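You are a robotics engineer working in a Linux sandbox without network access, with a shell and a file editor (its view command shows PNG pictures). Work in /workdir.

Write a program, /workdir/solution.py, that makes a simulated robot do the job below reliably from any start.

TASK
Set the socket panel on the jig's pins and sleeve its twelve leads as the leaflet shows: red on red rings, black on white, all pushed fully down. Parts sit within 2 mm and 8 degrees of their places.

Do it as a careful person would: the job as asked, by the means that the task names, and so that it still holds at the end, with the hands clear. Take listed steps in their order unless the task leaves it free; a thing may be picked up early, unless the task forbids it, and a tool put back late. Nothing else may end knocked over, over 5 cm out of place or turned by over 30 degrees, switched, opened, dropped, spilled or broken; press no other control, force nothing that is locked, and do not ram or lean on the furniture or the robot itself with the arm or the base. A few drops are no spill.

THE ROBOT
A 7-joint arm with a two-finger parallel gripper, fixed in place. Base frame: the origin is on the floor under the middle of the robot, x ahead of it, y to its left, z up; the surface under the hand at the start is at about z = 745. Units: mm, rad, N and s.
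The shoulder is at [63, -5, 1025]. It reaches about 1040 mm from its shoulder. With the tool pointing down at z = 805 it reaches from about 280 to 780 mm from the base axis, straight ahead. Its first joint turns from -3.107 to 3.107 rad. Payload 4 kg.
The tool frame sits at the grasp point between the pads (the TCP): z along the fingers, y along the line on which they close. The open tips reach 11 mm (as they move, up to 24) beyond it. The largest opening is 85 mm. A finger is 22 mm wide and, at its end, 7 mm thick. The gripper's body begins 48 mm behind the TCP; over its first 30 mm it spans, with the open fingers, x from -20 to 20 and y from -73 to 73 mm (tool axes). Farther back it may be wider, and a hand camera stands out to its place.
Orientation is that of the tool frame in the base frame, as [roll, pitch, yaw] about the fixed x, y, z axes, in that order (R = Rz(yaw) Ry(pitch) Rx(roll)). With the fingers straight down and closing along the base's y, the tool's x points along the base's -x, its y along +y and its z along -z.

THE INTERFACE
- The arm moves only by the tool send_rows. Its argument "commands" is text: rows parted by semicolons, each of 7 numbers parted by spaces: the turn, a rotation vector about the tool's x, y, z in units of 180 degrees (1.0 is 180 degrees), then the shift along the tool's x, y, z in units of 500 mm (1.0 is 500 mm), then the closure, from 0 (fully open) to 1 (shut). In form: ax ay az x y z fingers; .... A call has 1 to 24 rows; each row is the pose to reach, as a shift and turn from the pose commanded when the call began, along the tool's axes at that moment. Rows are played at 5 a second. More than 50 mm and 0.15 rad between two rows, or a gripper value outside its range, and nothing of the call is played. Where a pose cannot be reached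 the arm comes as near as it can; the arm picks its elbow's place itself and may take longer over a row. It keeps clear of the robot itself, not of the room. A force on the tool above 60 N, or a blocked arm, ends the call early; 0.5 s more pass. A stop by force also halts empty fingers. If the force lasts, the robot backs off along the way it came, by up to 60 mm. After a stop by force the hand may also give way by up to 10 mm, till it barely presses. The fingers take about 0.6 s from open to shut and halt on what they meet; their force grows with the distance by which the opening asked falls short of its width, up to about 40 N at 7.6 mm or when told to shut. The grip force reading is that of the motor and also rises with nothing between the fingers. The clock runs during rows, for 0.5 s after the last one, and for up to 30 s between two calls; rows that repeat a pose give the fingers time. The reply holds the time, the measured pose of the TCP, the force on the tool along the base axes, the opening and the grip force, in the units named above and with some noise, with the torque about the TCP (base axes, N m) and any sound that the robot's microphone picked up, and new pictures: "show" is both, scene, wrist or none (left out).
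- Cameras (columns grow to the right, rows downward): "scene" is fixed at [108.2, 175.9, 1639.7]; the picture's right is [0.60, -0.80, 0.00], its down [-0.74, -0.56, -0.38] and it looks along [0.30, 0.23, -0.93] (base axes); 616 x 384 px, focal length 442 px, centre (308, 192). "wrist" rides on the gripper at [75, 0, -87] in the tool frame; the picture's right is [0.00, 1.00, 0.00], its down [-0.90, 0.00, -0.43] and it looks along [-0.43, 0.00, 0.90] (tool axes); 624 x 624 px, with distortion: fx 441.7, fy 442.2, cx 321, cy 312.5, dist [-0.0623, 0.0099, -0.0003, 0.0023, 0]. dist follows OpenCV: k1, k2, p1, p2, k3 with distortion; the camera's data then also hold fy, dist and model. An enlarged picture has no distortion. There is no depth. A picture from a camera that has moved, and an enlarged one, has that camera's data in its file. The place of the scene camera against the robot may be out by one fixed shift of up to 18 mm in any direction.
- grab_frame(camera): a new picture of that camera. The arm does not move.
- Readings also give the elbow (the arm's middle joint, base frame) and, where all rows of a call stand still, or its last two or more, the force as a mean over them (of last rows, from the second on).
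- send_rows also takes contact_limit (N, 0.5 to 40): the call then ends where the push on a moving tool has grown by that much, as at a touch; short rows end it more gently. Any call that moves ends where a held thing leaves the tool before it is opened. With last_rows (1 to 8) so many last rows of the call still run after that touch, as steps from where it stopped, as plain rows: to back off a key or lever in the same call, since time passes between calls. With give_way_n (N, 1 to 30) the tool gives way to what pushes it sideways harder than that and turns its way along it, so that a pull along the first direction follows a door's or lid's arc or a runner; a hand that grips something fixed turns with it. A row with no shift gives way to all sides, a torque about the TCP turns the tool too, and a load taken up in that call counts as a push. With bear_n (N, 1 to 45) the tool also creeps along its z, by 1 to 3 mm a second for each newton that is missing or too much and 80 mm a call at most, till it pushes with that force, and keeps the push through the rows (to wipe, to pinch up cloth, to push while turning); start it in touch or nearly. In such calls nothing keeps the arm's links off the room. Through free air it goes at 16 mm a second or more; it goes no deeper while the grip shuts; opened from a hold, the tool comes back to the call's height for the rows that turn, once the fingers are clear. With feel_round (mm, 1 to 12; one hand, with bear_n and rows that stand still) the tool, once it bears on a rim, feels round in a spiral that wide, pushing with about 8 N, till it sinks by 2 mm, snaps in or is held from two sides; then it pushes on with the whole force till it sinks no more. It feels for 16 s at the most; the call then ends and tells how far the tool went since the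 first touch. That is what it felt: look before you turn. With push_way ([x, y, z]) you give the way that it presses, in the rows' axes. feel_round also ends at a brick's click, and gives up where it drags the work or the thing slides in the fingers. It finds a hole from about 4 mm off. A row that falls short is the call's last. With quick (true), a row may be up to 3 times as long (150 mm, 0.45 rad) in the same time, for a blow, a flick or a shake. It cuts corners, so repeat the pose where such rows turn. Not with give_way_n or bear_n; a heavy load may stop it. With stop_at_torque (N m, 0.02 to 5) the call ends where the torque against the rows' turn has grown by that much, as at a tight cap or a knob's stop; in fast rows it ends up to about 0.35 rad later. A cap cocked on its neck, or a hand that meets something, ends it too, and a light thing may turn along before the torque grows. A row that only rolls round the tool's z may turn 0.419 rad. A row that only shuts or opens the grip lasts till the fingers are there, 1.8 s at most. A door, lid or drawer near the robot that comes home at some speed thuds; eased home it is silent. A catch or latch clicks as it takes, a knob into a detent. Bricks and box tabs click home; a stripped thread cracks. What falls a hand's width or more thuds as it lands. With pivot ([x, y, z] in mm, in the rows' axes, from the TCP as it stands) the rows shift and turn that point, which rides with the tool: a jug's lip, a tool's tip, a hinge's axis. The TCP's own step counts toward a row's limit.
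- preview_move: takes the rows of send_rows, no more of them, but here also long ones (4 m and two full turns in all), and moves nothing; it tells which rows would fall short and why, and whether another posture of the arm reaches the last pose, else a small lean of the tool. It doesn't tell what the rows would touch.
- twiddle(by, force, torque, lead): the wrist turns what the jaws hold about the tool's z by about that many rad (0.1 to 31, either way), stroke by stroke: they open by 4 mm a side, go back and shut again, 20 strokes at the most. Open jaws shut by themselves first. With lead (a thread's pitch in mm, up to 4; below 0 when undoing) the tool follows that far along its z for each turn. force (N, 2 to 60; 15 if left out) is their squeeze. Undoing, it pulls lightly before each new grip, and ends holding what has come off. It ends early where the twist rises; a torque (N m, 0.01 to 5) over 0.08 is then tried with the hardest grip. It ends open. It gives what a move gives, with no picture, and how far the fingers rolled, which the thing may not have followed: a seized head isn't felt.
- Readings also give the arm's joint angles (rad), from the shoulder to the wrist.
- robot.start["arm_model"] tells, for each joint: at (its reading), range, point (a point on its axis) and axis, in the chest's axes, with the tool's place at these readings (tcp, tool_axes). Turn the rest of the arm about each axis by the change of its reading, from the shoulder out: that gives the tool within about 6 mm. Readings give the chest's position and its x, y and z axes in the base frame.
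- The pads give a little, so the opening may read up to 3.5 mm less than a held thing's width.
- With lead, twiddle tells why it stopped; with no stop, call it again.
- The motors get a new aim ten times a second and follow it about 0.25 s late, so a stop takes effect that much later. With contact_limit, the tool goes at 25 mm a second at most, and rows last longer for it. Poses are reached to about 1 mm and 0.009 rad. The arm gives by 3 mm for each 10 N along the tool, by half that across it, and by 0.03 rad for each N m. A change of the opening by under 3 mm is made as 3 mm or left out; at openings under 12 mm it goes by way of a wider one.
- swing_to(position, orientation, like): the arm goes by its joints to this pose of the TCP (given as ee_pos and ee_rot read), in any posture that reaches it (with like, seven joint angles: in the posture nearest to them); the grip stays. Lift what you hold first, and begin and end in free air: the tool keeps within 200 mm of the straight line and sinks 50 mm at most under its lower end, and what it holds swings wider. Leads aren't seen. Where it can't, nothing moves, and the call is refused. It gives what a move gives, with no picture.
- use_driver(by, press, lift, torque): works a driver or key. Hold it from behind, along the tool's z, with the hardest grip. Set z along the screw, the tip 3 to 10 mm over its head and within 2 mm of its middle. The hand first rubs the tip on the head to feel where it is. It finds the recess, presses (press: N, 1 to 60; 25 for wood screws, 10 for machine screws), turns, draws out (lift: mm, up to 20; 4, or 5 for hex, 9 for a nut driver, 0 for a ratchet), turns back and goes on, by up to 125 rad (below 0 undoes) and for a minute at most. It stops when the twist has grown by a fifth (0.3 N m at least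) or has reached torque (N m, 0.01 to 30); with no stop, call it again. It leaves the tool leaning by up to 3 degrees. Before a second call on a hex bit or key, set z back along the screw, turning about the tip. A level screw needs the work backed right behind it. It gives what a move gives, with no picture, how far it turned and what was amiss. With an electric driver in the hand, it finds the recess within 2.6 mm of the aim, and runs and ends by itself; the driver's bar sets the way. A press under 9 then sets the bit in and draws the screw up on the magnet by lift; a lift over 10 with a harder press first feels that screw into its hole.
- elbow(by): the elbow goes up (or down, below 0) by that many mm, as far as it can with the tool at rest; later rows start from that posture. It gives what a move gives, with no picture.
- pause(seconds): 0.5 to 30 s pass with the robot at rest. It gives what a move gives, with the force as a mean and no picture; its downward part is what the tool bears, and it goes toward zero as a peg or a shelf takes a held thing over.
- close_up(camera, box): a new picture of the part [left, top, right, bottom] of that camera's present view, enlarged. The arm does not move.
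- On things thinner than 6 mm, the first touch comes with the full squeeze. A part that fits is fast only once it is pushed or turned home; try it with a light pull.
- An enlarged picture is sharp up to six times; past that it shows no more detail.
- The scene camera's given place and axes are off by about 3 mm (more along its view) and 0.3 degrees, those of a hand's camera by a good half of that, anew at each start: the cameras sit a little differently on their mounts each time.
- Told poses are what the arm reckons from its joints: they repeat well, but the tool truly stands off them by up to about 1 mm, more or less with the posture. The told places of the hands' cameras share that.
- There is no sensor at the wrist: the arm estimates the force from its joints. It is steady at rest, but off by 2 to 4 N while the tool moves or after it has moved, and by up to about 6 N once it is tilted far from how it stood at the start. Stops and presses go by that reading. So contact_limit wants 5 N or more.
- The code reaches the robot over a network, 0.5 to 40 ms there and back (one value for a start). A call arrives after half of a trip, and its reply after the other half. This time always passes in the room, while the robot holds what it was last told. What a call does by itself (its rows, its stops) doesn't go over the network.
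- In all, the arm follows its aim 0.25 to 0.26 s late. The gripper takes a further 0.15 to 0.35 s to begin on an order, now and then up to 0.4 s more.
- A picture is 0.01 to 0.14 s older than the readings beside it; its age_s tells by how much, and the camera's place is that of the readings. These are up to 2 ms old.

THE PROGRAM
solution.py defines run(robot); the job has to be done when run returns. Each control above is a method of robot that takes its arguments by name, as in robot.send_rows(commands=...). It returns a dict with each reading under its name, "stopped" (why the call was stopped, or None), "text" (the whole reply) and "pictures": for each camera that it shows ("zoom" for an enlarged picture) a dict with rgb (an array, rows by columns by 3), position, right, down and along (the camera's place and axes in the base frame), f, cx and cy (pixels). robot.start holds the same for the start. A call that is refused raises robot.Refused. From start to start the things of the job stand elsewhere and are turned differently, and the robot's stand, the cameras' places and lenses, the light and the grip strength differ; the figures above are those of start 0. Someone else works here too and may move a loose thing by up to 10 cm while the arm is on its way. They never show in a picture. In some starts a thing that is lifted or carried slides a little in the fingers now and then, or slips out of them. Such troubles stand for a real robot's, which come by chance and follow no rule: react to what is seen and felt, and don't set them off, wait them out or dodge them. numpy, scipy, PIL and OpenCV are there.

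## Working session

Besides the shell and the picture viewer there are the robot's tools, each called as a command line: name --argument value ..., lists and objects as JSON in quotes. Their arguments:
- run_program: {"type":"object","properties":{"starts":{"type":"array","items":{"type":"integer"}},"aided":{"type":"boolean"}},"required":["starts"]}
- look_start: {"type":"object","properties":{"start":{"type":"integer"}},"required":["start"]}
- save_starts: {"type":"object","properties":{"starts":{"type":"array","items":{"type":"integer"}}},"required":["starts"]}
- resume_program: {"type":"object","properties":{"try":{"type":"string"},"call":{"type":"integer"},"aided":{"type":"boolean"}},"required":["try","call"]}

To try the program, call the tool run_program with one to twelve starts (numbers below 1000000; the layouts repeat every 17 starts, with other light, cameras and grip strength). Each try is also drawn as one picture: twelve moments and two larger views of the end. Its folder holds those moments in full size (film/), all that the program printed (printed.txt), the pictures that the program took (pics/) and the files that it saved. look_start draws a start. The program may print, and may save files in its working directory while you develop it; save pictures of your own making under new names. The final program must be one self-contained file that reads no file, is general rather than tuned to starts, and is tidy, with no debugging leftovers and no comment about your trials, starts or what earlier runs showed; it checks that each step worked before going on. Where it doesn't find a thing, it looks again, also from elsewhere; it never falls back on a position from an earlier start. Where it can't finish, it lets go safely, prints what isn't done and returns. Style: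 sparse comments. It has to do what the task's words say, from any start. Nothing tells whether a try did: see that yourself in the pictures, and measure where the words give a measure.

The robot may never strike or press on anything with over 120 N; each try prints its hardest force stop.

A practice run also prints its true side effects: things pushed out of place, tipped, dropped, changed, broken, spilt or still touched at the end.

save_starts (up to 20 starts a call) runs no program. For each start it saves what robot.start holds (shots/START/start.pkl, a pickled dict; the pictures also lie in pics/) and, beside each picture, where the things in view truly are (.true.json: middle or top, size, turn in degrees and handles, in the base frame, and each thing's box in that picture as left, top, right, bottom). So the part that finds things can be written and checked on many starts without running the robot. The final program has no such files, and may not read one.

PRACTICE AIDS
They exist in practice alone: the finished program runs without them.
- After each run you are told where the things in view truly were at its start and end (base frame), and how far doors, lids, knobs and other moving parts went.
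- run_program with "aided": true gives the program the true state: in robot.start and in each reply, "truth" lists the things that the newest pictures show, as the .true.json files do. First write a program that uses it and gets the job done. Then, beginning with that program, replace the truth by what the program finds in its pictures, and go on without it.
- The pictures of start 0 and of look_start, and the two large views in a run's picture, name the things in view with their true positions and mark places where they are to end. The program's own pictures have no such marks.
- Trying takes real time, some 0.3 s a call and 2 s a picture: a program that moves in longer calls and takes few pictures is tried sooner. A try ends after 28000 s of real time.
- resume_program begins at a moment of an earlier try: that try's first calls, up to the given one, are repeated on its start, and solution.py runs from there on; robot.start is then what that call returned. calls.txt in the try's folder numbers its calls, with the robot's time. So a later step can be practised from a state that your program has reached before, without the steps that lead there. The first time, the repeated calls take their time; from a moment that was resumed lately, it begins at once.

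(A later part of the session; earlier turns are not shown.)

```bash
cd /workdir; cat src/f_world.py src/g_plan.py
```

```text
# ---------------------------------------------------------------- what stands on the table

class Sleeve:
    def __init__(self, colour, place):
        self.colour, self.place, self.upright, self.inspected = colour, place, place[4] > 1, False


class World:
    """The things seen so far, as columns that stand on the table."""

    def __init__(self):
        self.jig = self.panel = self.leaflet = self.grid = None
        self.plates, self.sleeves, self.sleeved, self.failures = [], [], set(), []

    def tries(self, sleeve):
        """The grasps that failed near a sleeve, and None for each other try that did not get it."""
        return [grasp for place, grasp in self.failures if apart(place, sleeve.place) < 12]

    def leads(self):
        return to_world(self.panel, LEADS)

    def floors(self):
        """What a sleeve can lie on, highest first: place, size and top."""
        floors = [(self.jig, JIG_SIZE, JIG_BASE)] + [(place, size, PLATE_TOP) for place, size, _ in self.plates]
        if self.panel is not None:
            floors.append((self.panel, PANEL_SIZE, self.panel[2]))
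        return sorted(floors, key=lambda floor: -floor[2])

    def floor(self, point, margin=0.0):
        for place, size, top in self.floors():
            if (np.abs(to_local(place, point[:3])[:2]) < np.divide(size, 2) + margin).all():
                return top
        return TABLE

    def columns(self, without=None):
        """Rows of x, y, heading, half length, half width and top."""
        rows = []

        def add(place, spots, size, top):
            for x, y, _ in (to_world(place, [*spot[:2], 0]) for spot in spots):
                rows.append((x, y, place[3], size[0] / 2, size[1] / 2, top))
        add(self.jig, [(0, 0)], JIG_SIZE, JIG_BASE)
        add(self.jig, [(-BLOCK_X, 0), (BLOCK_X, 0)], BLOCK_SIZE, JIG_TOP)
        add(self.jig, [(0, 0)], RIB_SIZE, JIG_TOP)
        add(self.jig, PINS, (4.5, 4.5), PIN_TOP)
        for place, size, count in self.plates:
            add(place, [(0, 0)], size, PLATE_TOP)
            add(place, [(32 * (i + 0.5 - count / 2), y) for i in range(count) for y in (-18, 18)], (2, 2), PLATE_TOP + 7)
        if self.panel is not None and without is not self.panel:
            add(self.panel, [(0, 0)], PANEL_SIZE, self.panel[2])
            add(self.panel, LEADS, (2, 2), self.panel[2] + LEAD_HEIGHT)
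            add(self.panel, LEADS[list(self.sleeved)], (7, 7), self.panel[2] + RESTING)
        for sleeve in self.sleeves:
            length, height = (2 * SLEEVE_RADIUS, SLEEVE_LENGTH)[::1 if sleeve.upright else -1]
            if sleeve is not without:
                add(sleeve.place, [(0, 0)], (length, 2 * SLEEVE_RADIUS), sleeve.place[2] + height / 2)
        return np.array(rows)

    def leaflet_gap(self, points):
        if self.leaflet is None:
            return np.full(points.shape[:-1], np.inf)
        x, y, z = np.moveaxis(to_local(self.leaflet, points), -1, 0)
        return np.max([np.abs(x) - LEAFLET_WIDTH / 2, z * np.sin(LEAFLET_LEAN) - y * np.cos(LEAFLET_LEAN),
                       y - LEAFLET_DEPTH, z - LEAFLET_HEIGHT], axis=0)

    def tall_gap(self, points):
        """How far points are from the leaflet and from things that are not part of the job."""
        i, j = np.clip(self.grid.cells(points).round().astype(int), 0, self.grid.n - 1).T
        return min(self.leaflet_gap(points).min(), np.maximum(self.to_clutter[j, i], points[:, 2] - CLUTTER_TOP).min())

    def map_clutter(self, views):
        """Marks what covers the table in every view and is none of the known things."""
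        self.grid = grid = Grid(self.jig, 700, 5)
        points = grid.points(TABLE)
        green, seen = np.zeros((2, grid.n, grid.n), bool)
        for view in views:
            visible = view.sees(points) & ~self.behind_leaflet(view, points)
            green |= visible & (view.sample('green', points) > 0.07)
            seen |= visible
        table = np.zeros(green.shape, np.uint8)
        cv2.fillConvexPoly(table, cv2.convexHull(cv2.findNonZero(opened(green, 5))), 1)
        known = np.zeros(green.shape, np.uint8)
        for place, size, _ in self.floors():
            cv2.fillConvexPoly(known, grid.cells(to_world(place, corners(np.add(size, 40)))).round().astype(np.int32), 1)
        clutter = opened(seen & ~green & (known == 0) & (cv2.erode(table, np.ones((5, 5), np.uint8)) > 0), 5)
        self.to_clutter = cv2.distanceTransform(1 - clutter, cv2.DIST_L2, 5) * grid.step - 15
        self.to_edge = cv2.distanceTransform(table, cv2.DIST_L2, 5) * grid.step

    def behind_leaflet(self, view, points):
        steps = np.linspace(0, 0.8, 17).reshape(-1, *[1] * points.ndim)
        return self.leaflet_gap(points + steps * (view.centre - points)).min(axis=0) < 4

    def behind_sleeved(self, view, point):
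        return any(apart(view.at_height(point, self.panel[2] + height), self.leads()[i]) < 5
                   for i in self.sleeved for height in (0, 5, 10, 15, 20))

    def on_table(self, point, margin):
        i, j = np.clip(self.grid.cells(point).round().astype(int), 0, self.grid.n - 1)
        return self.to_edge[j, i] > margin and self.to_clutter[j, i] > 0


def opened(mask, size):
    return cv2.morphologyEx(mask.astype(np.uint8), cv2.MORPH_OPEN, np.ones((size, size), np.uint8))


def gap(columns, points, most=25.0):
    """How far the nearest point is from the columns; below zero where one is inside."""
    points = points[points[:, 2] < columns[:, 5].max(initial=0) + most]
    if not len(points):
        return most
    low, high = points.min(axis=0), points.max(axis=0)
    reach = np.hypot(columns[:, 3], columns[:, 4])[:, None] + most
    near = (columns[:, :2] + reach > low[:2]).all(axis=1) & (columns[:, :2] - reach < high[:2]).all(axis=1)
    x, y, heading, length, width, top = columns[near & (columns[:, 5] + most > low[2])].T[:, :, None]
    dx, dy = points[:, 0] - x, points[:, 1] - y
    out = np.array([np.abs(dx * np.cos(heading) + dy * np.sin(heading)) - length,
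                    np.abs(dy * np.cos(heading) - dx * np.sin(heading)) - width, points[:, 2] - top])
    distance = np.linalg.norm(np.maximum(out, 0), axis=0) + np.minimum(out.max(axis=0), 0)
    return float(distance.min(initial=most))


def settle_sleeve(views, world, colour, guess):
    """Fits a sleeve that the first view shows at guess, trying each thing that it may lie or stand on."""
    best, best_share = None, 0.0
    poses = (SLEEVE_RADIUS, 0, float(guess[4] < 1)), (SLEEVE_LENGTH / 2, np.pi / 2, 0.72)
    for (height, tilt, trust), top in itertools.product(poses, {TABLE, *(floor[2] for floor in world.floors())}):
        place = np.r_[views[0].at_height(guess[:3], top + height), guess[3], tilt]
        if trust > best_share and top in (world.floor(place, 4), world.floor(place, -4)):
            place, share = fit(views, sleeve_outline, colour, place, [3, 3, 0, 0.3, 0], (4, 2.5, 1.5, 1))
            if top != world.floor(place, 2) or any(world.floor(point) > top for point in centre_line(place)):
                share *= 0.7
            if share * trust > best_share:
                best, best_share = place, share * trust
    return best, best_share


def find_sleeves(views, world):
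    """The loose sleeves, the clearest first."""
    def is_new(line):
        return all(np.linalg.norm((line[:, None] - centre_line(other.place))[..., :2], axis=2).min() > 4.5
                   for other in sleeves)

    def is_own_bore(view, place):
        top = place[:3] + [0, 0, SLEEVE_LENGTH / 2]
        return place[4] < 1 or all(apart(view.at_height(top, other.place[2]), other.place) > 15 for other in sleeves)

    def has_room(place):
        higher = columns[columns[:, 5] > place[2] + SLEEVE_RADIUS + 0.5]
        return np.median([gap(higher, point[None]) for point in centre_line(place)]) > 1.2
    spotted, sleeves, columns = [], [], world.columns()
    for view in views:
        middle = view.at_height(view.centre + view.axes[2], TABLE)
        half = view.centre[2] - TABLE
        for colour, guess, score in (spot_sleeves(view, middle, half, TABLE + SLEEVE_RADIUS)
                                     + spot_upright(view, middle, half, TABLE + SLEEVE_LENGTH)):
            if world.on_table(guess, 0) and not world.behind_leaflet(view, guess[:3]) and not world.behind_sleeved(view, guess[:3]):
                spotted.append((score * unit(view.centre - guess[:3])[2], colour, guess, view))
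    for score, colour, guess, view in sorted(spotted, key=lambda spot: -spot[0]):
        if is_new(guess[None, :3]) and shows_sleeve([view], guess, colour):
            near = [view] + [other for other in views if other is not view and unit(other.centre - guess[:3])[2] > 0.7]
            place, share = settle_sleeve(near, world, colour, guess)
            if (share > 0.5 and is_new(centre_line(place)) and is_own_bore(view, place)
                    and shows_sleeve(near, place, colour) and has_room(place)):
                sleeves.append(Sleeve(colour, place))
    return sleeves

# ---------------------------------------------------------------- planning

PICK_TILT, MOUNT_TILT, PICK_LEAD = rad(-30), rad(60), 6.5
HOVER, SHOVE_OPENING = 60.0, 71
TIP = np.array([0, 0, fingertip(0)])
HELD = TIP + [11 - 7.3, 0, 0]
MOUTH = HELD + SLEEVE_LENGTH / 2 * np.array([-np.cos(PICK_TILT), 0, -np.sin(PICK_TILT)])
PRESS_POINT = TIP + [12.3, 0, 0]
TIGHT, SNUG, ROOMY = 0.6, 1.2, 3.5


class Grasp:
    """A way to take a thing: the hand's turn and tilt, and where its lowest point goes beside the thing's middle."""

    def __init__(self, turn, tilt, ahead, aside, width, spare, depth, worth=0.0):
        self.turn, self.tilt, self.ahead, self.aside, self.depth, self.worth = turn, tilt, ahead, aside, depth, worth
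        self.width, self.opening, self.margin = round(width), round(width + spare, 1), spare / 2 - abs(aside)
        self.ready = (tilt, ahead, width) == (PICK_TILT, PICK_LEAD, 2 * SLEEVE_RADIUS)

    def hand(self, place):
        heading = place[3] + self.turn
        point = place[:3] + self.ahead * direction(heading) + self.aside * direction(heading + np.pi / 2)
        low = [-11 * np.sign(self.tilt), 0, fingertip(self.width)]
        return hand_at(point - [0, 0, self.depth], low, heading, self.tilt)


def sleeve_grasps():
    """Across the sleeve, by its ends, or askew; only the first kind holds it ready for a lead."""
    ways = [(0, PICK_TILT, PICK_LEAD, 2.0)]
    ways += [(0, rad(tilt), ahead, 0) for tilt, ahead in ((0, 0), (0, 7), (0, -7), (0, 12), (0, -12), (30, -2), (-30, 2))]
    ways += [(90, rad(tilt), ahead, 0) for tilt, ahead in ((0, 0), (0, 4), (0, -4), (25, -2), (-25, 2), (40, -1), (0, 7), (0, -7))]
    ways += [(0, 0, ahead, -0.3) for ahead in (16, -16)] + [(90, 0, ahead, -0.6) for ahead in (9, -9)]
    ways += [(turn, 0, ahead, -0.6) for turn in (15, -15, 78, -78, 30, -30, 66, -66, 45, -45, 55, -55) for ahead in (0, 4.5, -4.5)]
    ways += [(turn, rad(tilt), ahead, -0.8) for tilt, ahead in ((25, -2), (-25, 2), (40, -0.5), (52, 1))
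             for turn in (0, 90, 15, -15, 78, -78, 66, -66, 30, -30)]
    for (turn, tilt, ahead, worth), (spare, aside), flip in itertools.product(
            ways, ((9, 0), (5.5, 0), (5.5, 1.3), (5.5, -1.3), (5.5, 2), (5.5, -2)), (0, np.pi)):
        width = SLEEVE_LENGTH * abs(np.sin(rad(turn))) + 2 * SLEEVE_RADIUS * np.cos(rad(turn))
        yield Grasp(rad(turn) + flip, tilt, ahead, aside, width, spare, SLEEVE_RADIUS - 0.5, worth)


def upright_grasps():
    for ahead, turn, spare in itertools.product((0, 6, -6), range(0, 360, 15), (9, 5.5)):
        yield Grasp(rad(turn), 0, ahead, 0, 2 * SLEEVE_RADIUS, spare, SLEEVE_LENGTH / 2 - 0.5)


def panel_grasps(panel):
    sag = PANEL_SIZE[1] / 2 * abs(np.sin(panel[5]))
    for share, tilt, ahead, depth, spare, turn in itertools.product(
            (1, 0.7, 0.4) if sag else (1,), (0, rad(15), rad(-15)), (0, 13, -13, 26, -26, 39, -39, 52, -52),
            (5.5, 3.5), (14, 6), (0, np.pi)):
        depth += share * sag + 8 * abs(tilt) - ahead * np.cos(turn) * np.sin(panel[4])
        yield Grasp(turn, tilt, ahead - 11 * np.sign(tilt), 0, PANEL_SIZE[1], spare, depth)


def panel_load(panel, grasp):
    """The held panel's lower outline in the tool's axes."""
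    hand, outline = grasp.hand(panel), corners(PANEL_SIZE, z=-PANEL_HEIGHT)
    points = np.linspace(outline, np.roll(outline, 1, axis=0), 12).reshape(-1, 3)
    return (to_world(panel, points) - hand[:3]) @ tool_axes(hand)


def hand_gap(world, columns, place, opening, load=()):
    """How much room the hand has, apart from the fingertips."""
    points = tool_point(place, np.vstack([hand_points(opening), *load]))
    return min(gap(columns, points), points[:, 2].min() - TABLE, world.tall_gap(points) - 8)


def usable(arm, world, columns, place, opening, lift=HOVER):
    return (hand_gap(world, columns, place, opening) > 4 and world.tall_gap(tool_point(place, finger_points(opening, opening, 6))) > 2
            and min(arm.posture(place)[1], arm.posture(place + UP * lift)[1]) > 0.1)


def plan_grasp(arm, world, thing, place, grasps, failed=()):
    """The first of the grasps with room to spare, else the one with the most."""
    def rank(grasp):
        if grasp.margin < TIGHT:
            return -np.inf
        repeats = sum((grasp.turn, grasp.tilt, grasp.ahead) == (other.turn, other.tilt, other.ahead) for other in failed if other)
        return min(grasp.margin, 2 * SNUG) + min(grasp.worth, 4 * (grasp.margin - SNUG)) - 1.5 * repeats
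    columns = world.columns(without=thing)
    best, best_rank, fits = None, -np.inf, {}
    for grasp in grasps:
        way = grasp.turn, grasp.tilt, grasp.ahead
        if rank(grasp) > best_rank and fits.get(way, True):
            hand = grasp.hand(place)
            higher = columns[columns[:, 5] > place[2] - grasp.depth]
            grasp.margin = min(grasp.margin, gap(higher, tool_point(hand, finger_points(grasp.opening, grasp.width)), 5))
            if rank(grasp) > best_rank:
                fits[way] = usable(arm, world, columns, hand, grasp.opening)
                if fits[way]:
                    best, best_rank = grasp, rank(grasp)
    return best


def free_places(arm, world, grasp, near, z):
    """Places on the bare table where the hand can put a thing down, the handiest first."""
    columns, home = world.columns(), to_world(world.jig, [0, -90, 0])
    spots = Grid(world.jig, 400, 20).points(TABLE + 1).reshape(-1, 3)
    for spot in sorted(spots, key=lambda spot: apart(spot, near) + 2 * apart(spot, home)):
        if world.on_table(spot, 60) and gap(columns, spot[None], 50) > 36 and world.tall_gap(spot[None]) > 50:
            for turn in (0, 0.8, -0.8, 1.6, -1.6, 2.4, -2.4, 3.1):
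                place = np.r_[spot[:2], z, near[3] + turn, 0]
                if usable(arm, world, columns, grasp.hand(place), grasp.opening):
                    yield place


def plan_sleeve_spot(arm, world, grasp, near):
    """A place to lay a held sleeve, from which it can be taken ready for a lead."""
    for place in free_places(arm, world, grasp, near, TABLE + SLEEVE_RADIUS):
        if plan_grasp(arm, world, None, place, [other for other in sleeve_grasps() if other.ready and other.margin > ROOMY]):
            return place
    raise Trouble('there is no free place to lay a sleeve')


def plan_panel_spot(arm, world, grasp, near):
    columns = world.columns()
    under = np.array([[x, y, -PANEL_HEIGHT] for x in range(-90, 91, 10) for y in range(-40, 41, 10) if abs(x) < 30 or abs(y) < 35])
    for place in free_places(arm, world, grasp, near, TABLE + PANEL_HEIGHT):
        points = to_world(place, under)
        if gap(columns, points) > 8 and world.tall_gap(points) > 20 and all(world.on_table(point, 25) for point in points):
            return place
    raise Trouble('there is no free place to set the panel down')


def plan_roll(arm, world, sleeve):
    """Where shut fingertips bear on a wedged sleeve, and the shift of theirs that rolls it out the farthest."""
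    columns = world.columns(without=sleeve)
    place, tip = sleeve.place, np.array([0, 0, fingertip(0)])
    top = place[:3] + [0, 0, SLEEVE_RADIUS]
    walls, higher = columns[columns[:, 5] > place[2]], columns[columns[:, 5] > top[2] + 0.5]
    options = []
    for way in (direction(place[3] + np.pi / 2), direction(place[3] - np.pi / 2)):
        openness = []
        for distance in range(16):
            points = centre_line(place, 3) + distance * way
            gaps = [gap(walls, point[None]) for point in points]
            if world.floor(points[1], -3) != world.floor(place) or (distance and min(gaps) < min(least, 4) - 0.3):
                break
            least = min(gaps) if not distance else least
            openness.append(np.mean(gaps))
        for turn, ahead, aside in itertools.product(np.arange(12) * np.pi / 6, np.arange(-9, 9.1, 1.5), (0, 3, -3, 6, -6)):
            hand = hand_at(top + ahead * way + aside * direction(place[3]), tip, place[3] + turn, 0)
            under = top - np.arange(-1, 17)[:, None, None] * way + [[2], [-2]] * direction(place[3])
            covered = (np.abs(to_local(hand, under)[..., :2]) < (11, 7)).all(axis=(1, 2))
            distance = min(np.argmin(np.r_[covered, False]) - 2, len(openness) - 1)
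            if distance > 0:
                options.append((openness[distance] - openness[0] - 0.1 * abs(aside), hand, np.r_[2 * distance * way, 0, 0]))
    for gain, hand, shift in sorted(options, key=lambda option: -option[0]):
        if (gain > 0.3 and all(gap(higher, tool_point(hand + k * shift - UP * 0.3, finger_points(0, 0)), 5) > 0.9 for k in (0, 0.5, 1))
                and usable(arm, world, columns, hand, 0) and usable(arm, world, columns, hand + shift, 0)):
            return hand, shift
    return None


def plan_shove(arm, world):
    """Where the parted fingers stand beside a row of leads, and their shift that slides the panel into the open."""
    panel, columns = world.panel, world.columns(without=world.panel)
    outline = to_world(panel, rectangle(PANEL_SIZE, z=-PANEL_HEIGHT)[:, 0])
    options = []
    for side, turn in itertools.product((1, -1), (np.pi / 2, -np.pi / 2)):
        hand = hand_at(to_world(panel, [0, -28 * side, 8]), [0, 0, fingertip(SHOVE_OPENING)], panel[3] + turn, 0)
        shift = np.r_[33 * side * direction(panel[3] + np.pi / 2), 0, 0]
        room = min(gap(columns[columns[:, 4] > 20], outline + shift[:3], 60), world.tall_gap(outline + shift[:3]))
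        if (room > 0 and gap(columns, tool_point(hand, finger_points(SHOVE_OPENING, SHOVE_OPENING))) > 1
                and all(usable(arm, world, columns, place, SHOVE_OPENING) for place in (hand, hand + shift))):
            options.append((room, hand, shift))
    if not options:
        raise Trouble('the panel cannot be got at')
    return max(options, key=lambda option: option[0])[1:]


def plan_righting(arm, world, panel):
    """The way of the shut fingertips that rolls a toppled panel, by a long edge, back towards its sockets."""
    edges, place = [], panel
    while place[5] > rad(75):
        edges.append(to_world(place, [0, PANEL_SIZE[1] / 2, 0]))
        pivot, turn = lowest_point(place), Rotation.from_rotvec(-0.1 * direction(panel[3]))
        place = np.r_[pivot + turn.apply(place[:3] - pivot), place[3:5], place[5] - 0.1]
    ahead, columns = direction(panel[3] + np.pi / 2), world.columns()
    tips = np.array([edges[0] - 8 * ahead, *edges]) - 11 * ahead - [0, 0, 5]
    paths = [[hand_at(tip, TIP, panel[3] + turn, 0) for tip in tips] for turn in (np.pi / 2, -np.pi / 2)]
    return [path for path in paths if usable(arm, world, columns, path[0], 0) and usable(arm, world, columns, path[-1], 0)]


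def routes(arm, world, goal, load):
    """Ways to a place that keep the hand and its load clear, the lowest and shortest first.

    The hand turns far only while it is upright, since the wrist may else flip over.
    """
    def room(place):
        return hand_gap(world, columns, place, arm.opening, [finger_points(arm.opening, arm.opening, 6), *load])
    columns, start, goal = world.columns(), arm.aim, arm.unwrapped(goal)
    least = min(12, room(start) - 1, room(goal) - 1)
    azimuth = min((arm.azimuth(start) + arm.azimuth(goal)) / 2, MAST_AZIMUTH - 0.5)
    upright = abs(goal[3] - start[3]) > 0.5 and np.abs([start[4], goal[4]]).max() > 0.1
    for rise, radius in sorted(itertools.product((0, 30, 70, 130, 220), (0, 560, 440)), key=lambda way: way[0] + 80 * bool(way[1])):
        z = min(start[2], goal[2]) + rise
        first, last = (np.r_[place[:2], max(z, place[2]), place[3:]] for place in (start, goal)) if rise else (start, goal)
        if radius:
            middle = [np.r_[arm.shoulder[:2] + radius * direction(azimuth)[:2], max(z, TABLE + 110)]] * 2
        else:
            middle = [first[:3] + share * (last - first)[:3] for share in (0.25, 0.75)]
        turning = [np.r_[middle[0], start[3], 0], np.r_[middle[1], goal[3], 0]] if upright or radius else []
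        stops = [start, first, *turning, last, goal]
        path = [place for a, b in zip(stops, stops[1:]) if np.abs(b - a).max() > 1e-6 for place in line(a, b)] or [goal]
        if all(room(place) > least and arm.posture(place)[1] > 0 for place in path[:-1]):
            yield path


def plan_looks(arm, world, point, height, leans):
    """Places from which the camera is aimed at a point, those with the first lean and easy joints first."""
    columns, options = world.columns(), []
    for (rank, lean), higher, turn in itertools.product(enumerate(leans), (0, 50), (0, 0.7, -0.7, 1.4, -1.4)):
        heading = arm.azimuth(point) + turn
        eye = point[:3] + (height + higher) * ([0, 0, 1] - np.tan(lean) * direction(heading))
        place = hand_at(eye, arm.lens.centre, heading, rad(25) + lean)
        room = arm.posture(place)[1]
        if room > 0.15:
            options.append((rank + higher / 100 + 0.1 * abs(turn) - min(room, 0.5), place))
    places = (place for _, place in sorted(options, key=lambda option: option[0]))
    return list(itertools.islice((place for place in places if hand_gap(world, columns, place, OPEN) > 12), 6))


def free_depth(columns, hand):
    """How far the hand can bring a sleeve down a lead before the fingers come near another."""
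    return next((depth for depth in (8, 7, 6, 5, 4) if gap(columns, tool_point(hand - UP * depth, finger_points(12, 7))) > 0.9), 0)


def plan_mount(arm, world, lead):
    """Places from which the held sleeve and the lead are both seen, headed so that the sleeve can go on deep."""
    columns, tip = world.columns(), lead + [0, 0, LEAD_HEIGHT]
    options = []
    for heading in world.panel[3] + rad(np.arange(0, 360, 7.5)):
        aside = direction(heading + np.pi / 2)
        shift = 13 * aside * np.sign(aside @ (world.panel[:3] - lead)) - 45 * direction(heading) + [0, 0, 12]
        hand, waiting = (hand_at(point, MOUTH, heading, MOUNT_TILT) for point in (tip, tip + shift))
        room = min(arm.posture(hand)[1], arm.posture(waiting)[1], 0.5)
        depth = free_depth(columns, hand) if room > 0.1 else 0
        if depth:
            options.append((room + 0.04 * depth - 0.01 * abs(arm.unwrapped(hand)[3] - arm.aim[3]), hand - UP * depth, waiting))
    chosen = []
    for _, hand, waiting in sorted(options, key=lambda option: -option[0]):
        if (len(chosen) < 4 and all(abs(wrap(hand[3] - other[3])) > 0.3 for other in chosen)
                and usable(arm, world, columns, hand, 12, 20) and usable(arm, world, columns, waiting, 12, 20)):
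            chosen.append(waiting)
    return chosen
```

```bash
cd /workdir; sed -n 1,330p src/h_job.py
```

```text
# ---------------------------------------------------------------- the job

SEARCH_SPOTS = ((-45, 0), (45, 0), (0, -140), (-180, -80), (180, -80), (-180, 70), (180, 70), (0, 90),
                (-340, -100), (340, -100), (-340, 80), (340, 80), (-150, -230), (150, -230))


class Job:
    def __init__(self, robot):
        self.robot, self.arm, self.world = robot, Arm(robot), World()
        self.seated, self.colours, self.pressed, self.held = False, None, set(), None

    # ------------------------------------------------------------ moving and looking

    def go(self, *goals, load=()):
        """Moves to the first of the goals that the arm can reach from here, and returns it."""
        arm = self.arm
        arm.mend_aim()
        for _ in range(3):
            for goal in goals:
                for path in itertools.islice(routes(arm, self.world, goal, load), 5):
                    if arm.can_follow(path):
                        arm.play(path + path[-1:] * 2)
                        return goal
            arm.unfold() if arm.folded() else arm.raise_elbow()
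        raise Trouble('there is no way for the arm')

    def look_down(self, point, height, leans=(0, 0.25, 0.5)):
        """A picture of a point from about so high above it."""
        self.go(*plan_looks(self.arm, self.world, point, height, leans))
        self.arm.grip(OPEN)
        return self.arm.look()

    def find_bench(self):
        arm = self.arm
        scene = View(self.robot.start['pictures']['scene'])
        ahead = arm.azimuth(scene.at_height(scene.centre + scene.axes[2], TABLE))
        for radius, turn in itertools.product((500, 400), (0, 0.45, -0.45, -0.9, -1.35)):
            azimuth = min(ahead + turn, MAST_AZIMUTH - 0.4)
            if arm.folded():
                arm.unfold()
            arm.move(np.r_[arm.shoulder[:2] + radius * direction(azimuth)[:2], HIGH, azimuth, rad(20)])
            arm.raise_elbow()
            self.world.jig = find_jig([arm.look()])
            if self.world.jig is not None:
                return
        raise Trouble('the jig was not found')

    def survey(self, shift=(0, 0)):
        """Looks over the whole work place from high up."""
        arm, world = self.arm, self.world
        side = np.sign(to_local(world.jig, arm.position)[0]) or 1
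        views = []
        for x in (260 * side, 0, -260 * side):
            point = to_world(world.jig, [x + shift[0], shift[1] - 70, 0])
            goal = np.r_[point[:2], TABLE + 335, arm.azimuth(point), rad(20)]
            arm.move(goal) if world.grid is None else self.go(goal)
            arm.grip(OPEN)
            views.append(arm.look())
        self.refit_jig(views, 5)
        if world.grid is None:
            world.leaflet, world.plates = find_leaflet(views), find_plates(views, world.jig)
        if not self.seated:
            world.panel = find_panel(views, world.jig, 450, TABLE + PANEL_HEIGHT + 4)
        if world.grid is None:
            world.map_clutter(views)
        world.sleeves = find_sleeves(views, world)

    def refit_jig(self, views, reach):
        place, share = fit(views, JIG_OUTLINE, 'white', np.r_[self.world.jig[:2], JIG_TOP, self.world.jig[3], 0],
                           [reach, reach, 0, 0.03, 0], (reach, 2, 1, 0.6))
        in_sight = np.mean([view.sees(to_world(place, JIG_OUTLINE[:, 0])).mean() for view in views])
        if not self.seated and share > 0.6 and in_sight > 0.3:
            self.world.jig = place
            return True
        return False

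    def inspect(self, point):
        """Takes a close look from above, or aslant at a standing sleeve, and renews what is known round a point."""
        world = self.world
        aslant = any(sleeve.upright and apart(sleeve.place, point) < 10 for sleeve in world.sleeves)
        view = self.look_down(np.r_[point[:2], TABLE], 230, (0.35, 0.5) if aslant else (0, 0.25, 0.5))
        self.refit_jig([view], 4)
        for i, (place, size, count) in enumerate(world.plates):
            if view.sees(to_world(place, corners(size))).sum() >= 3:
                place, share = fit([view], rectangle(size), 'white', place, [3, 3, 0, 0.02, 0], (4, 2, 1))
                if share > 0.6:
                    world.plates[i] = place, size, count
        world.sleeves = [sleeve for sleeve in world.sleeves
                         if apart(sleeve.place, point) > 110 or not view.sees(centre_line(sleeve.place)).all()]
        for sleeve in world.sleeves:
            sleeve.inspected = False
        for sleeve in find_sleeves([view], world):
            if all(apart(sleeve.place, other.place) > 6 for other in world.sleeves):
                sleeve.inspected = apart(sleeve.place, point) < 70
                world.sleeves.append(sleeve)

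    # ------------------------------------------------------------ loose sleeves

    def sight(self, sleeve):
        """Measures a sleeve from where the hand is; returns whether it is still as it was thought to lie."""
        view = self.arm.zoom(sleeve.place[:3], 55)
        place, _ = fit([view], sleeve_outline, sleeve.colour, sleeve.place, [4, 4, 0, 0.2, 0], (6, 3.5, 2))
        place, share = fit([view], sleeve_outline, sleeve.colour, place, [1, 1, 0, 0.1, 0], (1.5, 0.8, 0.5))
        if share < 0.45 or not shows_sleeve([view], place, sleeve.colour):
            return None
        return place

    def take_sleeve(self, sleeve, grasp):
        arm = self.arm
        self.go(grasp.hand(sleeve.place) + UP * HOVER)
        arm.grip(grasp.opening)
        place = self.sight(sleeve)
        if place is None or apart(place, sleeve.place) > (3 if sleeve.inspected else 6):
            return False
        reach = fingertip(grasp.width) - fingertip(grasp.opening)
        height, touched = arm.lower(grasp.hand(place), TIP, (24, 16), (8, 3, -7))
        if not touched or height + reach > 1.5:
            arm.rise(HOVER - height)
            return False
        arm.rise(0.6 + reach)
        arm.grip(0)
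        if not 5 < arm.width < 23:
            arm.grip(grasp.opening)
            arm.rise(HOVER)
            return False
        self.held = sleeve, grasp
        self.world.sleeves.remove(sleeve)
        arm.rise(HOVER)
        if arm.width < 5:
            raise Trouble('a sleeve slipped out of the fingers')
        return True

    def lay_down(self):
        arm, world = self.arm, self.world
        sleeve, grasp = self.held
        if sleeve.upright:
            grasp = Grasp(0, rad(45), 0, 0, 2 * SLEEVE_RADIUS, 9, SLEEVE_RADIUS - 0.5)
        elif arm.width < 9 and abs(np.sin(grasp.turn)) > 0.1:
            grasp = Grasp(0, grasp.tilt, grasp.ahead, 0, 2 * SLEEVE_RADIUS, 9, grasp.depth)
        place = plan_sleeve_spot(arm, world, grasp, sleeve.place)
        self.go(grasp.hand(place) + UP * 40)
        arm.lower(grasp.hand(place), TIP, (7,), (-7,))
        arm.rise(0.5)
        self.let_go(round(arm.width) + 9)
        world.sleeves.append(Sleeve(sleeve.colour, place))
        arm.rise(HOVER)

    def let_go(self, opening):
        self.held = None
        self.arm.grip(opening)

    def roll_out(self, sleeve, hand, shift):
        arm = self.arm
        self.go(hand + UP * HOVER)
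        arm.grip(0)
        place = self.sight(sleeve)
        if place is not None and apart(place, sleeve.place) < 3:
            hand[:2] += place[:2] - sleeve.place[:2]
            height, touched = arm.lower(hand, TIP, (17, 10), (4, -7))
            if touched and abs(height) < 2.5:
                arm.rise(-2)
                arm.move(arm.aim + shift, 1.5)
            arm.rise(HOVER, 6)
        self.inspect(sleeve.place + shift / 2)

    def choose(self, sleeves, keep):
        """The sleeve that is best to take next, and the grasp for it if there is one."""
        world, plans = self.world, []
        for sleeve in sorted(sleeves, key=lambda sleeve: len(world.tries(sleeve))):
            grasps = upright_grasps() if sleeve.upright else sleeve_grasps()
            grasp = plan_grasp(self.arm, world, sleeve, sleeve.place, grasps, world.tries(sleeve))
            worth = -1 if grasp is None else min(grasp.margin, ROOMY) + 3 * (keep and grasp.ready)
            plans.append((worth - len(world.tries(sleeve)), sleeve, grasp))
            if plans[-1][0] >= ROOMY + 3 * keep:
                break
        return max(plans, key=lambda plan: plan[0])[1:]

    def handle(self, sleeves, keep):
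        """One step towards having one of the sleeves in the hand; returns whether it is there and ready."""
        arm, world = self.arm, self.world
        sleeve, grasp = self.choose(sleeves, keep)
        world.failures.append((sleeve.place, None))
        if (grasp is None or grasp.margin < ROOMY) and not sleeve.inspected:
            self.inspect(sleeve.place)
            same = [other for other in world.sleeves if other.colour == sleeve.colour and apart(other.place, sleeve.place) < 8]
            if not same:
                return False
            sleeve, grasp = self.choose(same, keep)
        roll = (grasp is None or grasp.margin < SNUG) and not sleeve.upright and plan_roll(arm, world, sleeve)
        if roll:
            self.roll_out(sleeve, *roll)
        elif grasp is None:
            sleeve.inspected = False
        else:
            world.failures[-1] = sleeve.place, grasp
            if not self.take_sleeve(sleeve, grasp):
                self.inspect(sleeve.place)
                return False
            world.failures = [failure for failure in world.failures if apart(failure[0], sleeve.place) > 12]
            if keep and grasp.ready and arm.width < 9:
                return True
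            self.lay_down()
        return False

    def fetch(self, colour):
        for _ in range(30):
            sleeves = [sleeve for sleeve in self.world.sleeves if sleeve.colour == colour]
            if not sleeves:
                self.search(colour)
            elif self.handle(sleeves, True):
                return
        raise Trouble(f'no {colour} sleeve could be taken')

    def search(self, colour):
        """Looks again for a sleeve: from high up, then from close by, spot after spot."""
        world = self.world
        self.survey()
        spots = list(to_world(world.jig, [[x, y, 0] for x, y in SEARCH_SPOTS]))
        for _ in range(3 * len(spots)):
            seen = [sleeve for sleeve in world.sleeves if sleeve.colour == colour]
            if any(sleeve.inspected for sleeve in seen):
                return
            if seen:
                self.inspect(seen[0].place)
            elif spots:
                with contextlib.suppress(Trouble):
                    self.inspect(spots.pop(0))
        raise Trouble(f'no {colour} sleeve was found')

    def clear_jig(self):
        world, checked = self.world, False
        for _ in range(40):
            left = [sleeve for sleeve in world.sleeves if sleeve.place[2] > JIG_BASE and len(world.tries(sleeve)) < 8 and
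                    (np.abs(to_local(world.jig, sleeve.place[:3])[:2]) < np.divide(JIG_SIZE, 2) + 4).all()]
            if left:
                self.handle(left, False)
            elif checked:
                return
            else:
                self.inspect(world.jig)
            checked = not left
        raise Trouble('the jig could not be cleared')

    # ------------------------------------------------------------ the panel

    def sight_panel(self, guess):
        view = self.arm.look()
        place, _ = fit([view], RINGS_OUTLINE, 'ring', np.r_[guess, 0][:6], [5, 5, 4, 0.06, 0.06, 0.08], (6, 3.5, 2))
        place, share = fit([view], RINGS_OUTLINE, 'ring', place, [1, 1, 1.5, 0.02, 0.03, 0.04], (1.5, 0.8, 0.5))
        if share < 0.55 or turned_to_dark([view], place, 'black', 1) is not place:
            return None
        return place

    def search_panel(self):
        """Looks from close by for a panel that the survey missed or saw askew."""
        world = self.world
        spots = [world.panel] * (world.panel is not None) + [to_world(world.jig, [x, y, 0]) for x, y in ((0, 0), *SEARCH_SPOTS[2:])]
        for _ in range(len(spots) + 4):
            with contextlib.suppress(Trouble):
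                spot = spots.pop(0) if spots else world.jig
                view = self.look_down(np.r_[spot[:2], TABLE], 270)
                world.panel = find_panel([view], spot, 240, JIG_TOP)
                if world.panel is not None:
                    return self.inspect(world.panel)
                for row in spot_sockets(view, spot, 240):
                    if not world.behind_leaflet(view, row[:3]) and self.right_panel(row):
                        spots.insert(0, row)
                        break
        raise Trouble('the panel was not found')

    def right_panel(self, row):
        """Looks at a row of sockets from both sides and, if it is the toppled panel, tips that back."""
        arm = self.arm
        panel, agreement = fit_toppled([self.look_down(to_world(row, [0, y, 0]), 250) for y in (50, -50)], row)
        paths = plan_righting(arm, self.world, panel) if agreement > 0.55 else []
        if not paths:
            return False
        above = self.go(*(path[0] + UP * HOVER for path in paths))
        path = min(paths, key=lambda path: abs(wrap(path[0][3] - above[3])))
        arm.grip(0)
        if not arm.lower(path[0], TIP, (25,), (0,))[1]:
            arm.play([arm.unwrapped(place) for place in path], contact_limit=12)
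        arm.rise(HOVER, 5)
        return True

    def seat_panel(self):
        arm, world = self.arm, self.world
        failed = []
        for _ in range(10):
            if world.panel is None or world.panel[2] > TABLE + PANEL_HEIGHT:
                self.search_panel()
            askew = world.panel[2] > TABLE + PANEL_HEIGHT
            if not askew:
                self.clear_jig()
            seat = np.r_[world.jig[:2], JIG_TOP + BOARD, world.jig[3], 0]
            if sits_on(world.panel, seat):
                return
            columns = world.columns()
            grasps = [grasp for grasp in panel_grasps(world.panel)
                      if askew or usable(arm, world, columns, grasp.hand(seat), grasp.opening)]
            grasp = plan_grasp(arm, world, world.panel, world.panel, grasps, failed)
            if grasp is None:
                self.free_panel()
                continue
            if not askew:
                self.go(grasp.hand(seat) + UP * 35)
                arm.grip(OPEN)
                pins, share = fit([arm.look()], JIG_OUTLINE, 'white', world.jig, [3, 3, 3, 0.02, 0], (4, 2, 1, 0.6))
                if share > 0.3:
                    seat = pins + UP * BOARD
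            if not self.take_panel(grasp):
                failed.append(grasp)
            elif askew:
                self.lay_panel()
                self.survey()
            elif self.set_panel(grasp, seat):
                return
        raise Trouble('the panel could not be seated')

    def free_panel(self):
        """Takes a sleeve out of the fingers' way, or slides the panel away from what it stands against."""
        arm, world = self.arm, self.world
        near = [sleeve for sleeve in world.sleeves if apart(sleeve.place, world.panel) < 90 and len(world.tries(sleeve)) < 3]
        bare = copy.copy(world)
        bare.sleeves = []
        if near and plan_grasp(arm, bare, world.panel, world.panel, panel_grasps(world.panel)):
            return self.handle(near, False)
        self.go(plan_shove(arm, world)[0] + UP * HOVER)
        arm.grip(SHOVE_OPENING)
```

```bash
cd /workdir; sed -n 331,605p src/h_job.py
```

```text
        place = self.sight_panel(world.panel)
        if place is not None:
            world.panel = levelled(place)
            hand, shift = plan_shove(arm, world)
            self.go(hand + UP * 30)
            if not arm.lower(hand, TIP, (22,), (0,))[1]:
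                arm.play(line(arm.aim, arm.aim + shift, 3), contact_limit=12)
                arm.move(arm.aim - 0.1 * shift)
            arm.rise(HOVER, 10)
        self.survey()

    def take_panel(self, grasp):
        arm, world = self.arm, self.world
        self.go(grasp.hand(world.panel) + UP * HOVER)
        arm.grip(grasp.opening)
        place = self.sight_panel(world.panel)
        if place is None:
            self.survey()
            return False
        world.panel = place = levelled(place)
        height, touched = arm.lower(grasp.hand(place), TIP, (30, 16), (0,))
        if not touched or height < grasp.depth - 5.5:
            if touched:
                arm.rise(2.5)
            arm.grip(0)
            if 30 < arm.width < 55:
                self.held, world.panel = (place, grasp), None
                arm.rise(HOVER - 15, 10)
                return True
            arm.grip(grasp.opening)
        arm.rise(HOVER)
        self.inspect(place)
        return False

    def set_panel(self, grasp, seat):
        """Lowers the panel onto the pins, lets go, and returns whether it is then seen to sit on them."""
        arm, world = self.arm, self.world
        self.go(grasp.hand(seat) + UP * 24, load=[panel_load(seat, grasp)])
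        place = seat + UP * 24
        for nudge in ((0, 0), (0, 0), (1.2, 0), (-1.2, 0), (0, 1.2), (0, -1.2)):
            place = self.sight_panel(place)
            if place is None or abs(place[5]) > 0.12:
                raise Trouble('the panel is not seen level in the hand')
            point, turn = (place[:3] - arm.position) @ arm.axes, wrap(arm.place[3] - place[3])
            goal = hand_at(to_world(seat, [*nudge, 0]), point, seat[3] + turn, arm.place[4] - place[4] * np.cos(turn))
            height, touched = arm.lower(goal, point, (20, 14, 10.5), (-6,))
            if touched and 1.5 < height < 7.5:
                arm.feel(arm.aim - UP * (height + 8), 1.0, 12)
            place = self.sight_panel(np.r_[arm.where(point), seat[3:]])
            if place is not None and sits_on(place, seat):
                break
            arm.rise(24 - height, 6)
            place = seat + UP * 24
        else:
            raise Trouble('the panel does not go onto the pins')
        self.let_go(grasp.opening)
        arm.rise(35, 8)
        world.panel = self.sight_panel(seat)
        return world.panel is not None and sits_on(world.panel, seat)

    def lay_panel(self):
        arm = self.arm
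        taken, grasp = self.held
        hand = grasp.hand(plan_panel_spot(arm, self.world, grasp, taken))
        self.go(hand + UP * 50, load=[panel_load(taken, grasp)])
        arm.lower(hand, TIP, (35,), (-10,))
        self.let_go(grasp.opening + 8)
        arm.rise(HOVER, 10)

    def read_rings(self):
        """Glare pales a red ring, so each counts by its reddest look from several sides."""
        world = self.world
        rings = circle(np.zeros(3), RING - 1.7, 16)[:, 0]
        redness = np.full(len(LEADS), -1.0)
        for count, (x, y) in enumerate(((70, -30), (-70, -30), (0, -110), (0, 30), (140, 0), (-140, 0))):
            view = self.look_down(to_world(world.panel, [x, y, 0]), 200)
            place, share = fit([view], RINGS_OUTLINE, 'ring', world.panel[:5], [3, 3, 0, 0.02, 0], (4, 2, 1))
            for i, lead in enumerate(to_world(place, LEADS)):
                if share > 0.5 and view.sees(lead + rings).all():
                    redness[i] = max(redness[i], np.median(view.sample('red', lead + rings)))
            if count and redness.min() > -1 and (redness > 0.17).sum() == SLEEVES['red']:
                return ['red' if value > 0.17 else 'black' for value in redness]
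        raise Trouble('the colours of the rings could not be read')

    # ------------------------------------------------------------ sleeving

    def refit_panel(self, view):
        world = self.world
        bare = copy.copy(view)
        bare.free = view.free.copy()
        for lead in world.leads()[list(world.sleeved)]:
            bare.hide(lead + np.arange(2, RESTING, 2)[:, None] * [0, 0, 1], SLEEVE_RADIUS + 1)
        place, _ = fit([bare], RINGS_OUTLINE, 'ring', np.r_[world.panel[:4], 0], [3, 3, 0, 0.003, 0], (4.5, 2.5))
        place, share = fit([bare], RINGS_OUTLINE, 'ring', place, [1, 1, 1, 0.005, 0], (1.5, 0.8, 0.5))
        if share < 0.4:
            raise Trouble('the rings are not seen where they were')
        world.panel = place

    def sight_lead(self, index):
        """Measures a lead's foot anew by the rings round it, and tells whether it wears its sleeve."""
        view = self.arm.zoom(self.world.leads()[index], 90)
        self.refit_panel(view)
        lead = self.world.leads()[index]
        return lead, stands_at(view, lead, self.colours[index])

    def check_leads(self):
        """Renews which leads wear their sleeves, by a slanting look that tells a sleeve from its ring."""
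        world = self.world
        view = self.look_down(world.panel, 170, (0.5, 0.6, 0.4))
        self.refit_panel(view)
        for index, lead in enumerate(world.leads()):
            if view.sees(lead + np.array([[0, 0, 0], [0, 0, RESTING]])).all():
                worn = stands_at(view, lead, self.colours[index])
                world.sleeved = world.sleeved | {index} if worn else world.sleeved - {index}
        self.pressed &= world.sleeved

    def sight_held(self, colour):
        """The lower end of the held sleeve in the tool's axes and the hand's tilt that sets it upright."""
        arm = self.arm
        view = arm.zoom(arm.where(HELD), 30)
        image = view.maps[colour] - 0.5 * view.rgb[..., 1] / view.level
        fits = [fit([view], sleeve_outline, image, np.r_[arm.where(HELD + [ahead, 0, 0]), arm.place[3], arm.place[4] - PICK_TILT],
                    [0.4, 0.4, 1.5, 0, 0.1], (reach, 1, 0.8, 0.4)) for ahead, reach in ((0.5, 1), (2, 1), (-1, 1), (0, 3))]
        place, share = max(fits, key=lambda result: result[1])
        mouth = (to_world(place, [-SLEEVE_LENGTH / 2, 0, 0]) - arm.position) @ arm.axes
        tilt = arm.place[4] + np.pi / 2 - place[4]
        if share < 0.4 or abs(tilt - MOUNT_TILT) > 0.2 or np.linalg.norm(mouth - MOUTH) > 4.5:
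            return None
        return mouth, tilt

    def has_entered(self, lead, colour):
        held = self.sight_held(colour)
        if held is None:
            return False
        mouth = self.arm.where(held[0])
        return apart(mouth, lead) < 2.2 and mouth[2] < lead[2] + LEAD_HEIGHT - 2

    def mount(self, index, colour):
        """Slips the held sleeve over a lead, or lays it down again where that does not work."""
        arm, world = self.arm, self.world
        waiting = self.go(*plan_mount(arm, world, world.leads()[index]))
        heading = waiting[3]
        for nudge in (0, 1.3, -1.3, 2.5, -2.5):
            held = self.sight_held(colour)
            if held is None:  # once more, against another background
                self.go(waiting + np.r_[25 * direction(heading), 0, 0])
                held = self.sight_held(colour)
                self.go(waiting)
            if held is None:
                break
            (mouth, tilt), (lead, worn) = held, self.sight_lead(index)
            if worn:
                world.sleeved.add(index)
                break
            goal = hand_at(lead + nudge * direction(heading) + [0, 0, LEAD_HEIGHT], mouth, heading, tilt)
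            depth = free_depth(world.columns(), goal)
            if not depth:
                break
            height, touched = arm.lower(goal, mouth, (12, 7, 3), (-depth,))
            if height < -3 and (not touched or self.has_entered(lead, colour)):
                self.let_go(12)
                world.sleeved.add(index)
                arm.rise(12 - height, 6)
                arm.move(arm.aim + np.r_[-25 * direction(heading), 0, 0])
                if not self.sight_lead(index)[1]:
                    raise Trouble(f'a {colour} sleeve missed its lead')
                return
            arm.rise(12 - height, 5)
            self.go(waiting)
        self.lay_down()

    def press(self, index):
        """Pushes a sleeve home with the edge of the shut fingertips on its rim, beside the lead."""
        arm, world = self.arm, self.world
        columns, top = world.columns(), np.array([0, 0, RESTING])
        hands = [hand_at(world.leads()[index] + top, PRESS_POINT, world.panel[3] + rad(turn), 0) for turn in (45, 135, -45, -135)]
        hands = [hand for hand in hands if usable(arm, world, columns, hand, 0, 20)]
        hands.sort(key=lambda hand: abs(arm.unwrapped(hand)[3] - arm.aim[3]))
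        heading = self.go(*(hand + UP * 15 for hand in hands))[3]
        arm.grip(0)
        (lead, worn), nudge = self.sight_lead(index), 0.0
        if not worn:
            raise Trouble('a sleeve is gone from its lead')
        for _ in range(6):
            goal = hand_at(lead + top + nudge * direction(heading), PRESS_POINT, heading, 0)
            height, touched = arm.lower(goal, PRESS_POINT, (9, 5), (-9,))
            home = touched and -2.8 < height < 1.3 and self.push(lead[2] + RESTING)
            arm.move(goal + UP * 15, 8)
            if home:
                self.pressed.add(index)
                return
            nudge += -0.7 if touched and height > 0.8 else 0.6
        raise Trouble('a sleeve does not go home')

    def push(self, rim):
        """Bears down from a touch, harder and harder; returns whether the sleeve snapped home or was home already."""
        arm = self.arm
        while arm.reply['force'][2] < 50 and arm.position[2] - arm.aim[2] < 32:
            arm.play(line(arm.aim, arm.aim - UP * (3 if arm.reply['force'][2] > 35 else 6), 1.5))
            if 'snap' in arm.reply['text']:
                return True
            if arm.where(PRESS_POINT)[2] < rim - 4:
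                return False
        return arm.where(PRESS_POINT)[2] < rim - 1.2

    # ------------------------------------------------------------ all of it

    def work(self):
        world = self.world
        if world.jig is None:
            self.find_bench()
        if self.colours:
            self.check_leads()
        self.survey()
        if not self.seated:
            self.seat_panel()
            self.seated = True
        self.colours = self.colours or self.read_rings()
        self.sleeve_all()
        self.check_leads()
        if len(self.pressed) < len(LEADS):
            raise Trouble('a sleeve is not seen on its lead')

    def sleeve_all(self):
        world = self.world
        for colour in SLEEVES:
            leads = [i for i in range(len(LEADS)) if self.colours[i] == colour]
            for index in leads:
                for _ in range(4):
                    if index not in world.sleeved:
                        self.fetch(colour)
                        self.mount(index, colour)
                if index not in world.sleeved:
                    raise Trouble(f'a {colour} sleeve could not be put on')
            for index in leads:
                if index not in self.pressed:
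                    self.press(index)

    def stand_clear(self):
        """Lifts the hand and puts down what it holds."""
        arm = self.arm
        if self.held and (arm.width < 4 or 'left the tool' in str(arm.reply['stopped'])):
            self.let_go(self.held[1].opening)
        arm.rise(max(0, TABLE + 110 - arm.aim[2]))
        if self.held:
            self.lay_down() if isinstance(self.held[0], Sleeve) else self.lay_panel()

    def withdraw(self):
        self.stand_clear()
        if self.world.grid is not None:
            azimuth = self.arm.azimuth(self.world.jig) - 0.7
            self.go(np.r_[self.arm.shoulder[:2] + 450 * direction(azimuth)[:2], TABLE + 300, azimuth, 0])

    def report(self):
        if not self.seated:
            print('Not done: the panel is not on the pins.')
        if len(self.pressed) < len(LEADS):
            print(f'Not done: {len(LEADS) - len(self.world.sleeved)} leads are bare and '
                  f'{len(self.world.sleeved - self.pressed)} sleeves are not pushed home.')


def run(robot):
    job = Job(robot)
    for _ in range(16):
        try:
            job.stand_clear()
            job.work()
            break
        except (Trouble, robot.Refused) as trouble:
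            print(f'Trouble: {trouble}.')
    try:
        job.withdraw()
    except (Trouble, robot.Refused) as trouble:
        print(f'Trouble: {trouble}.')
    job.report()
```

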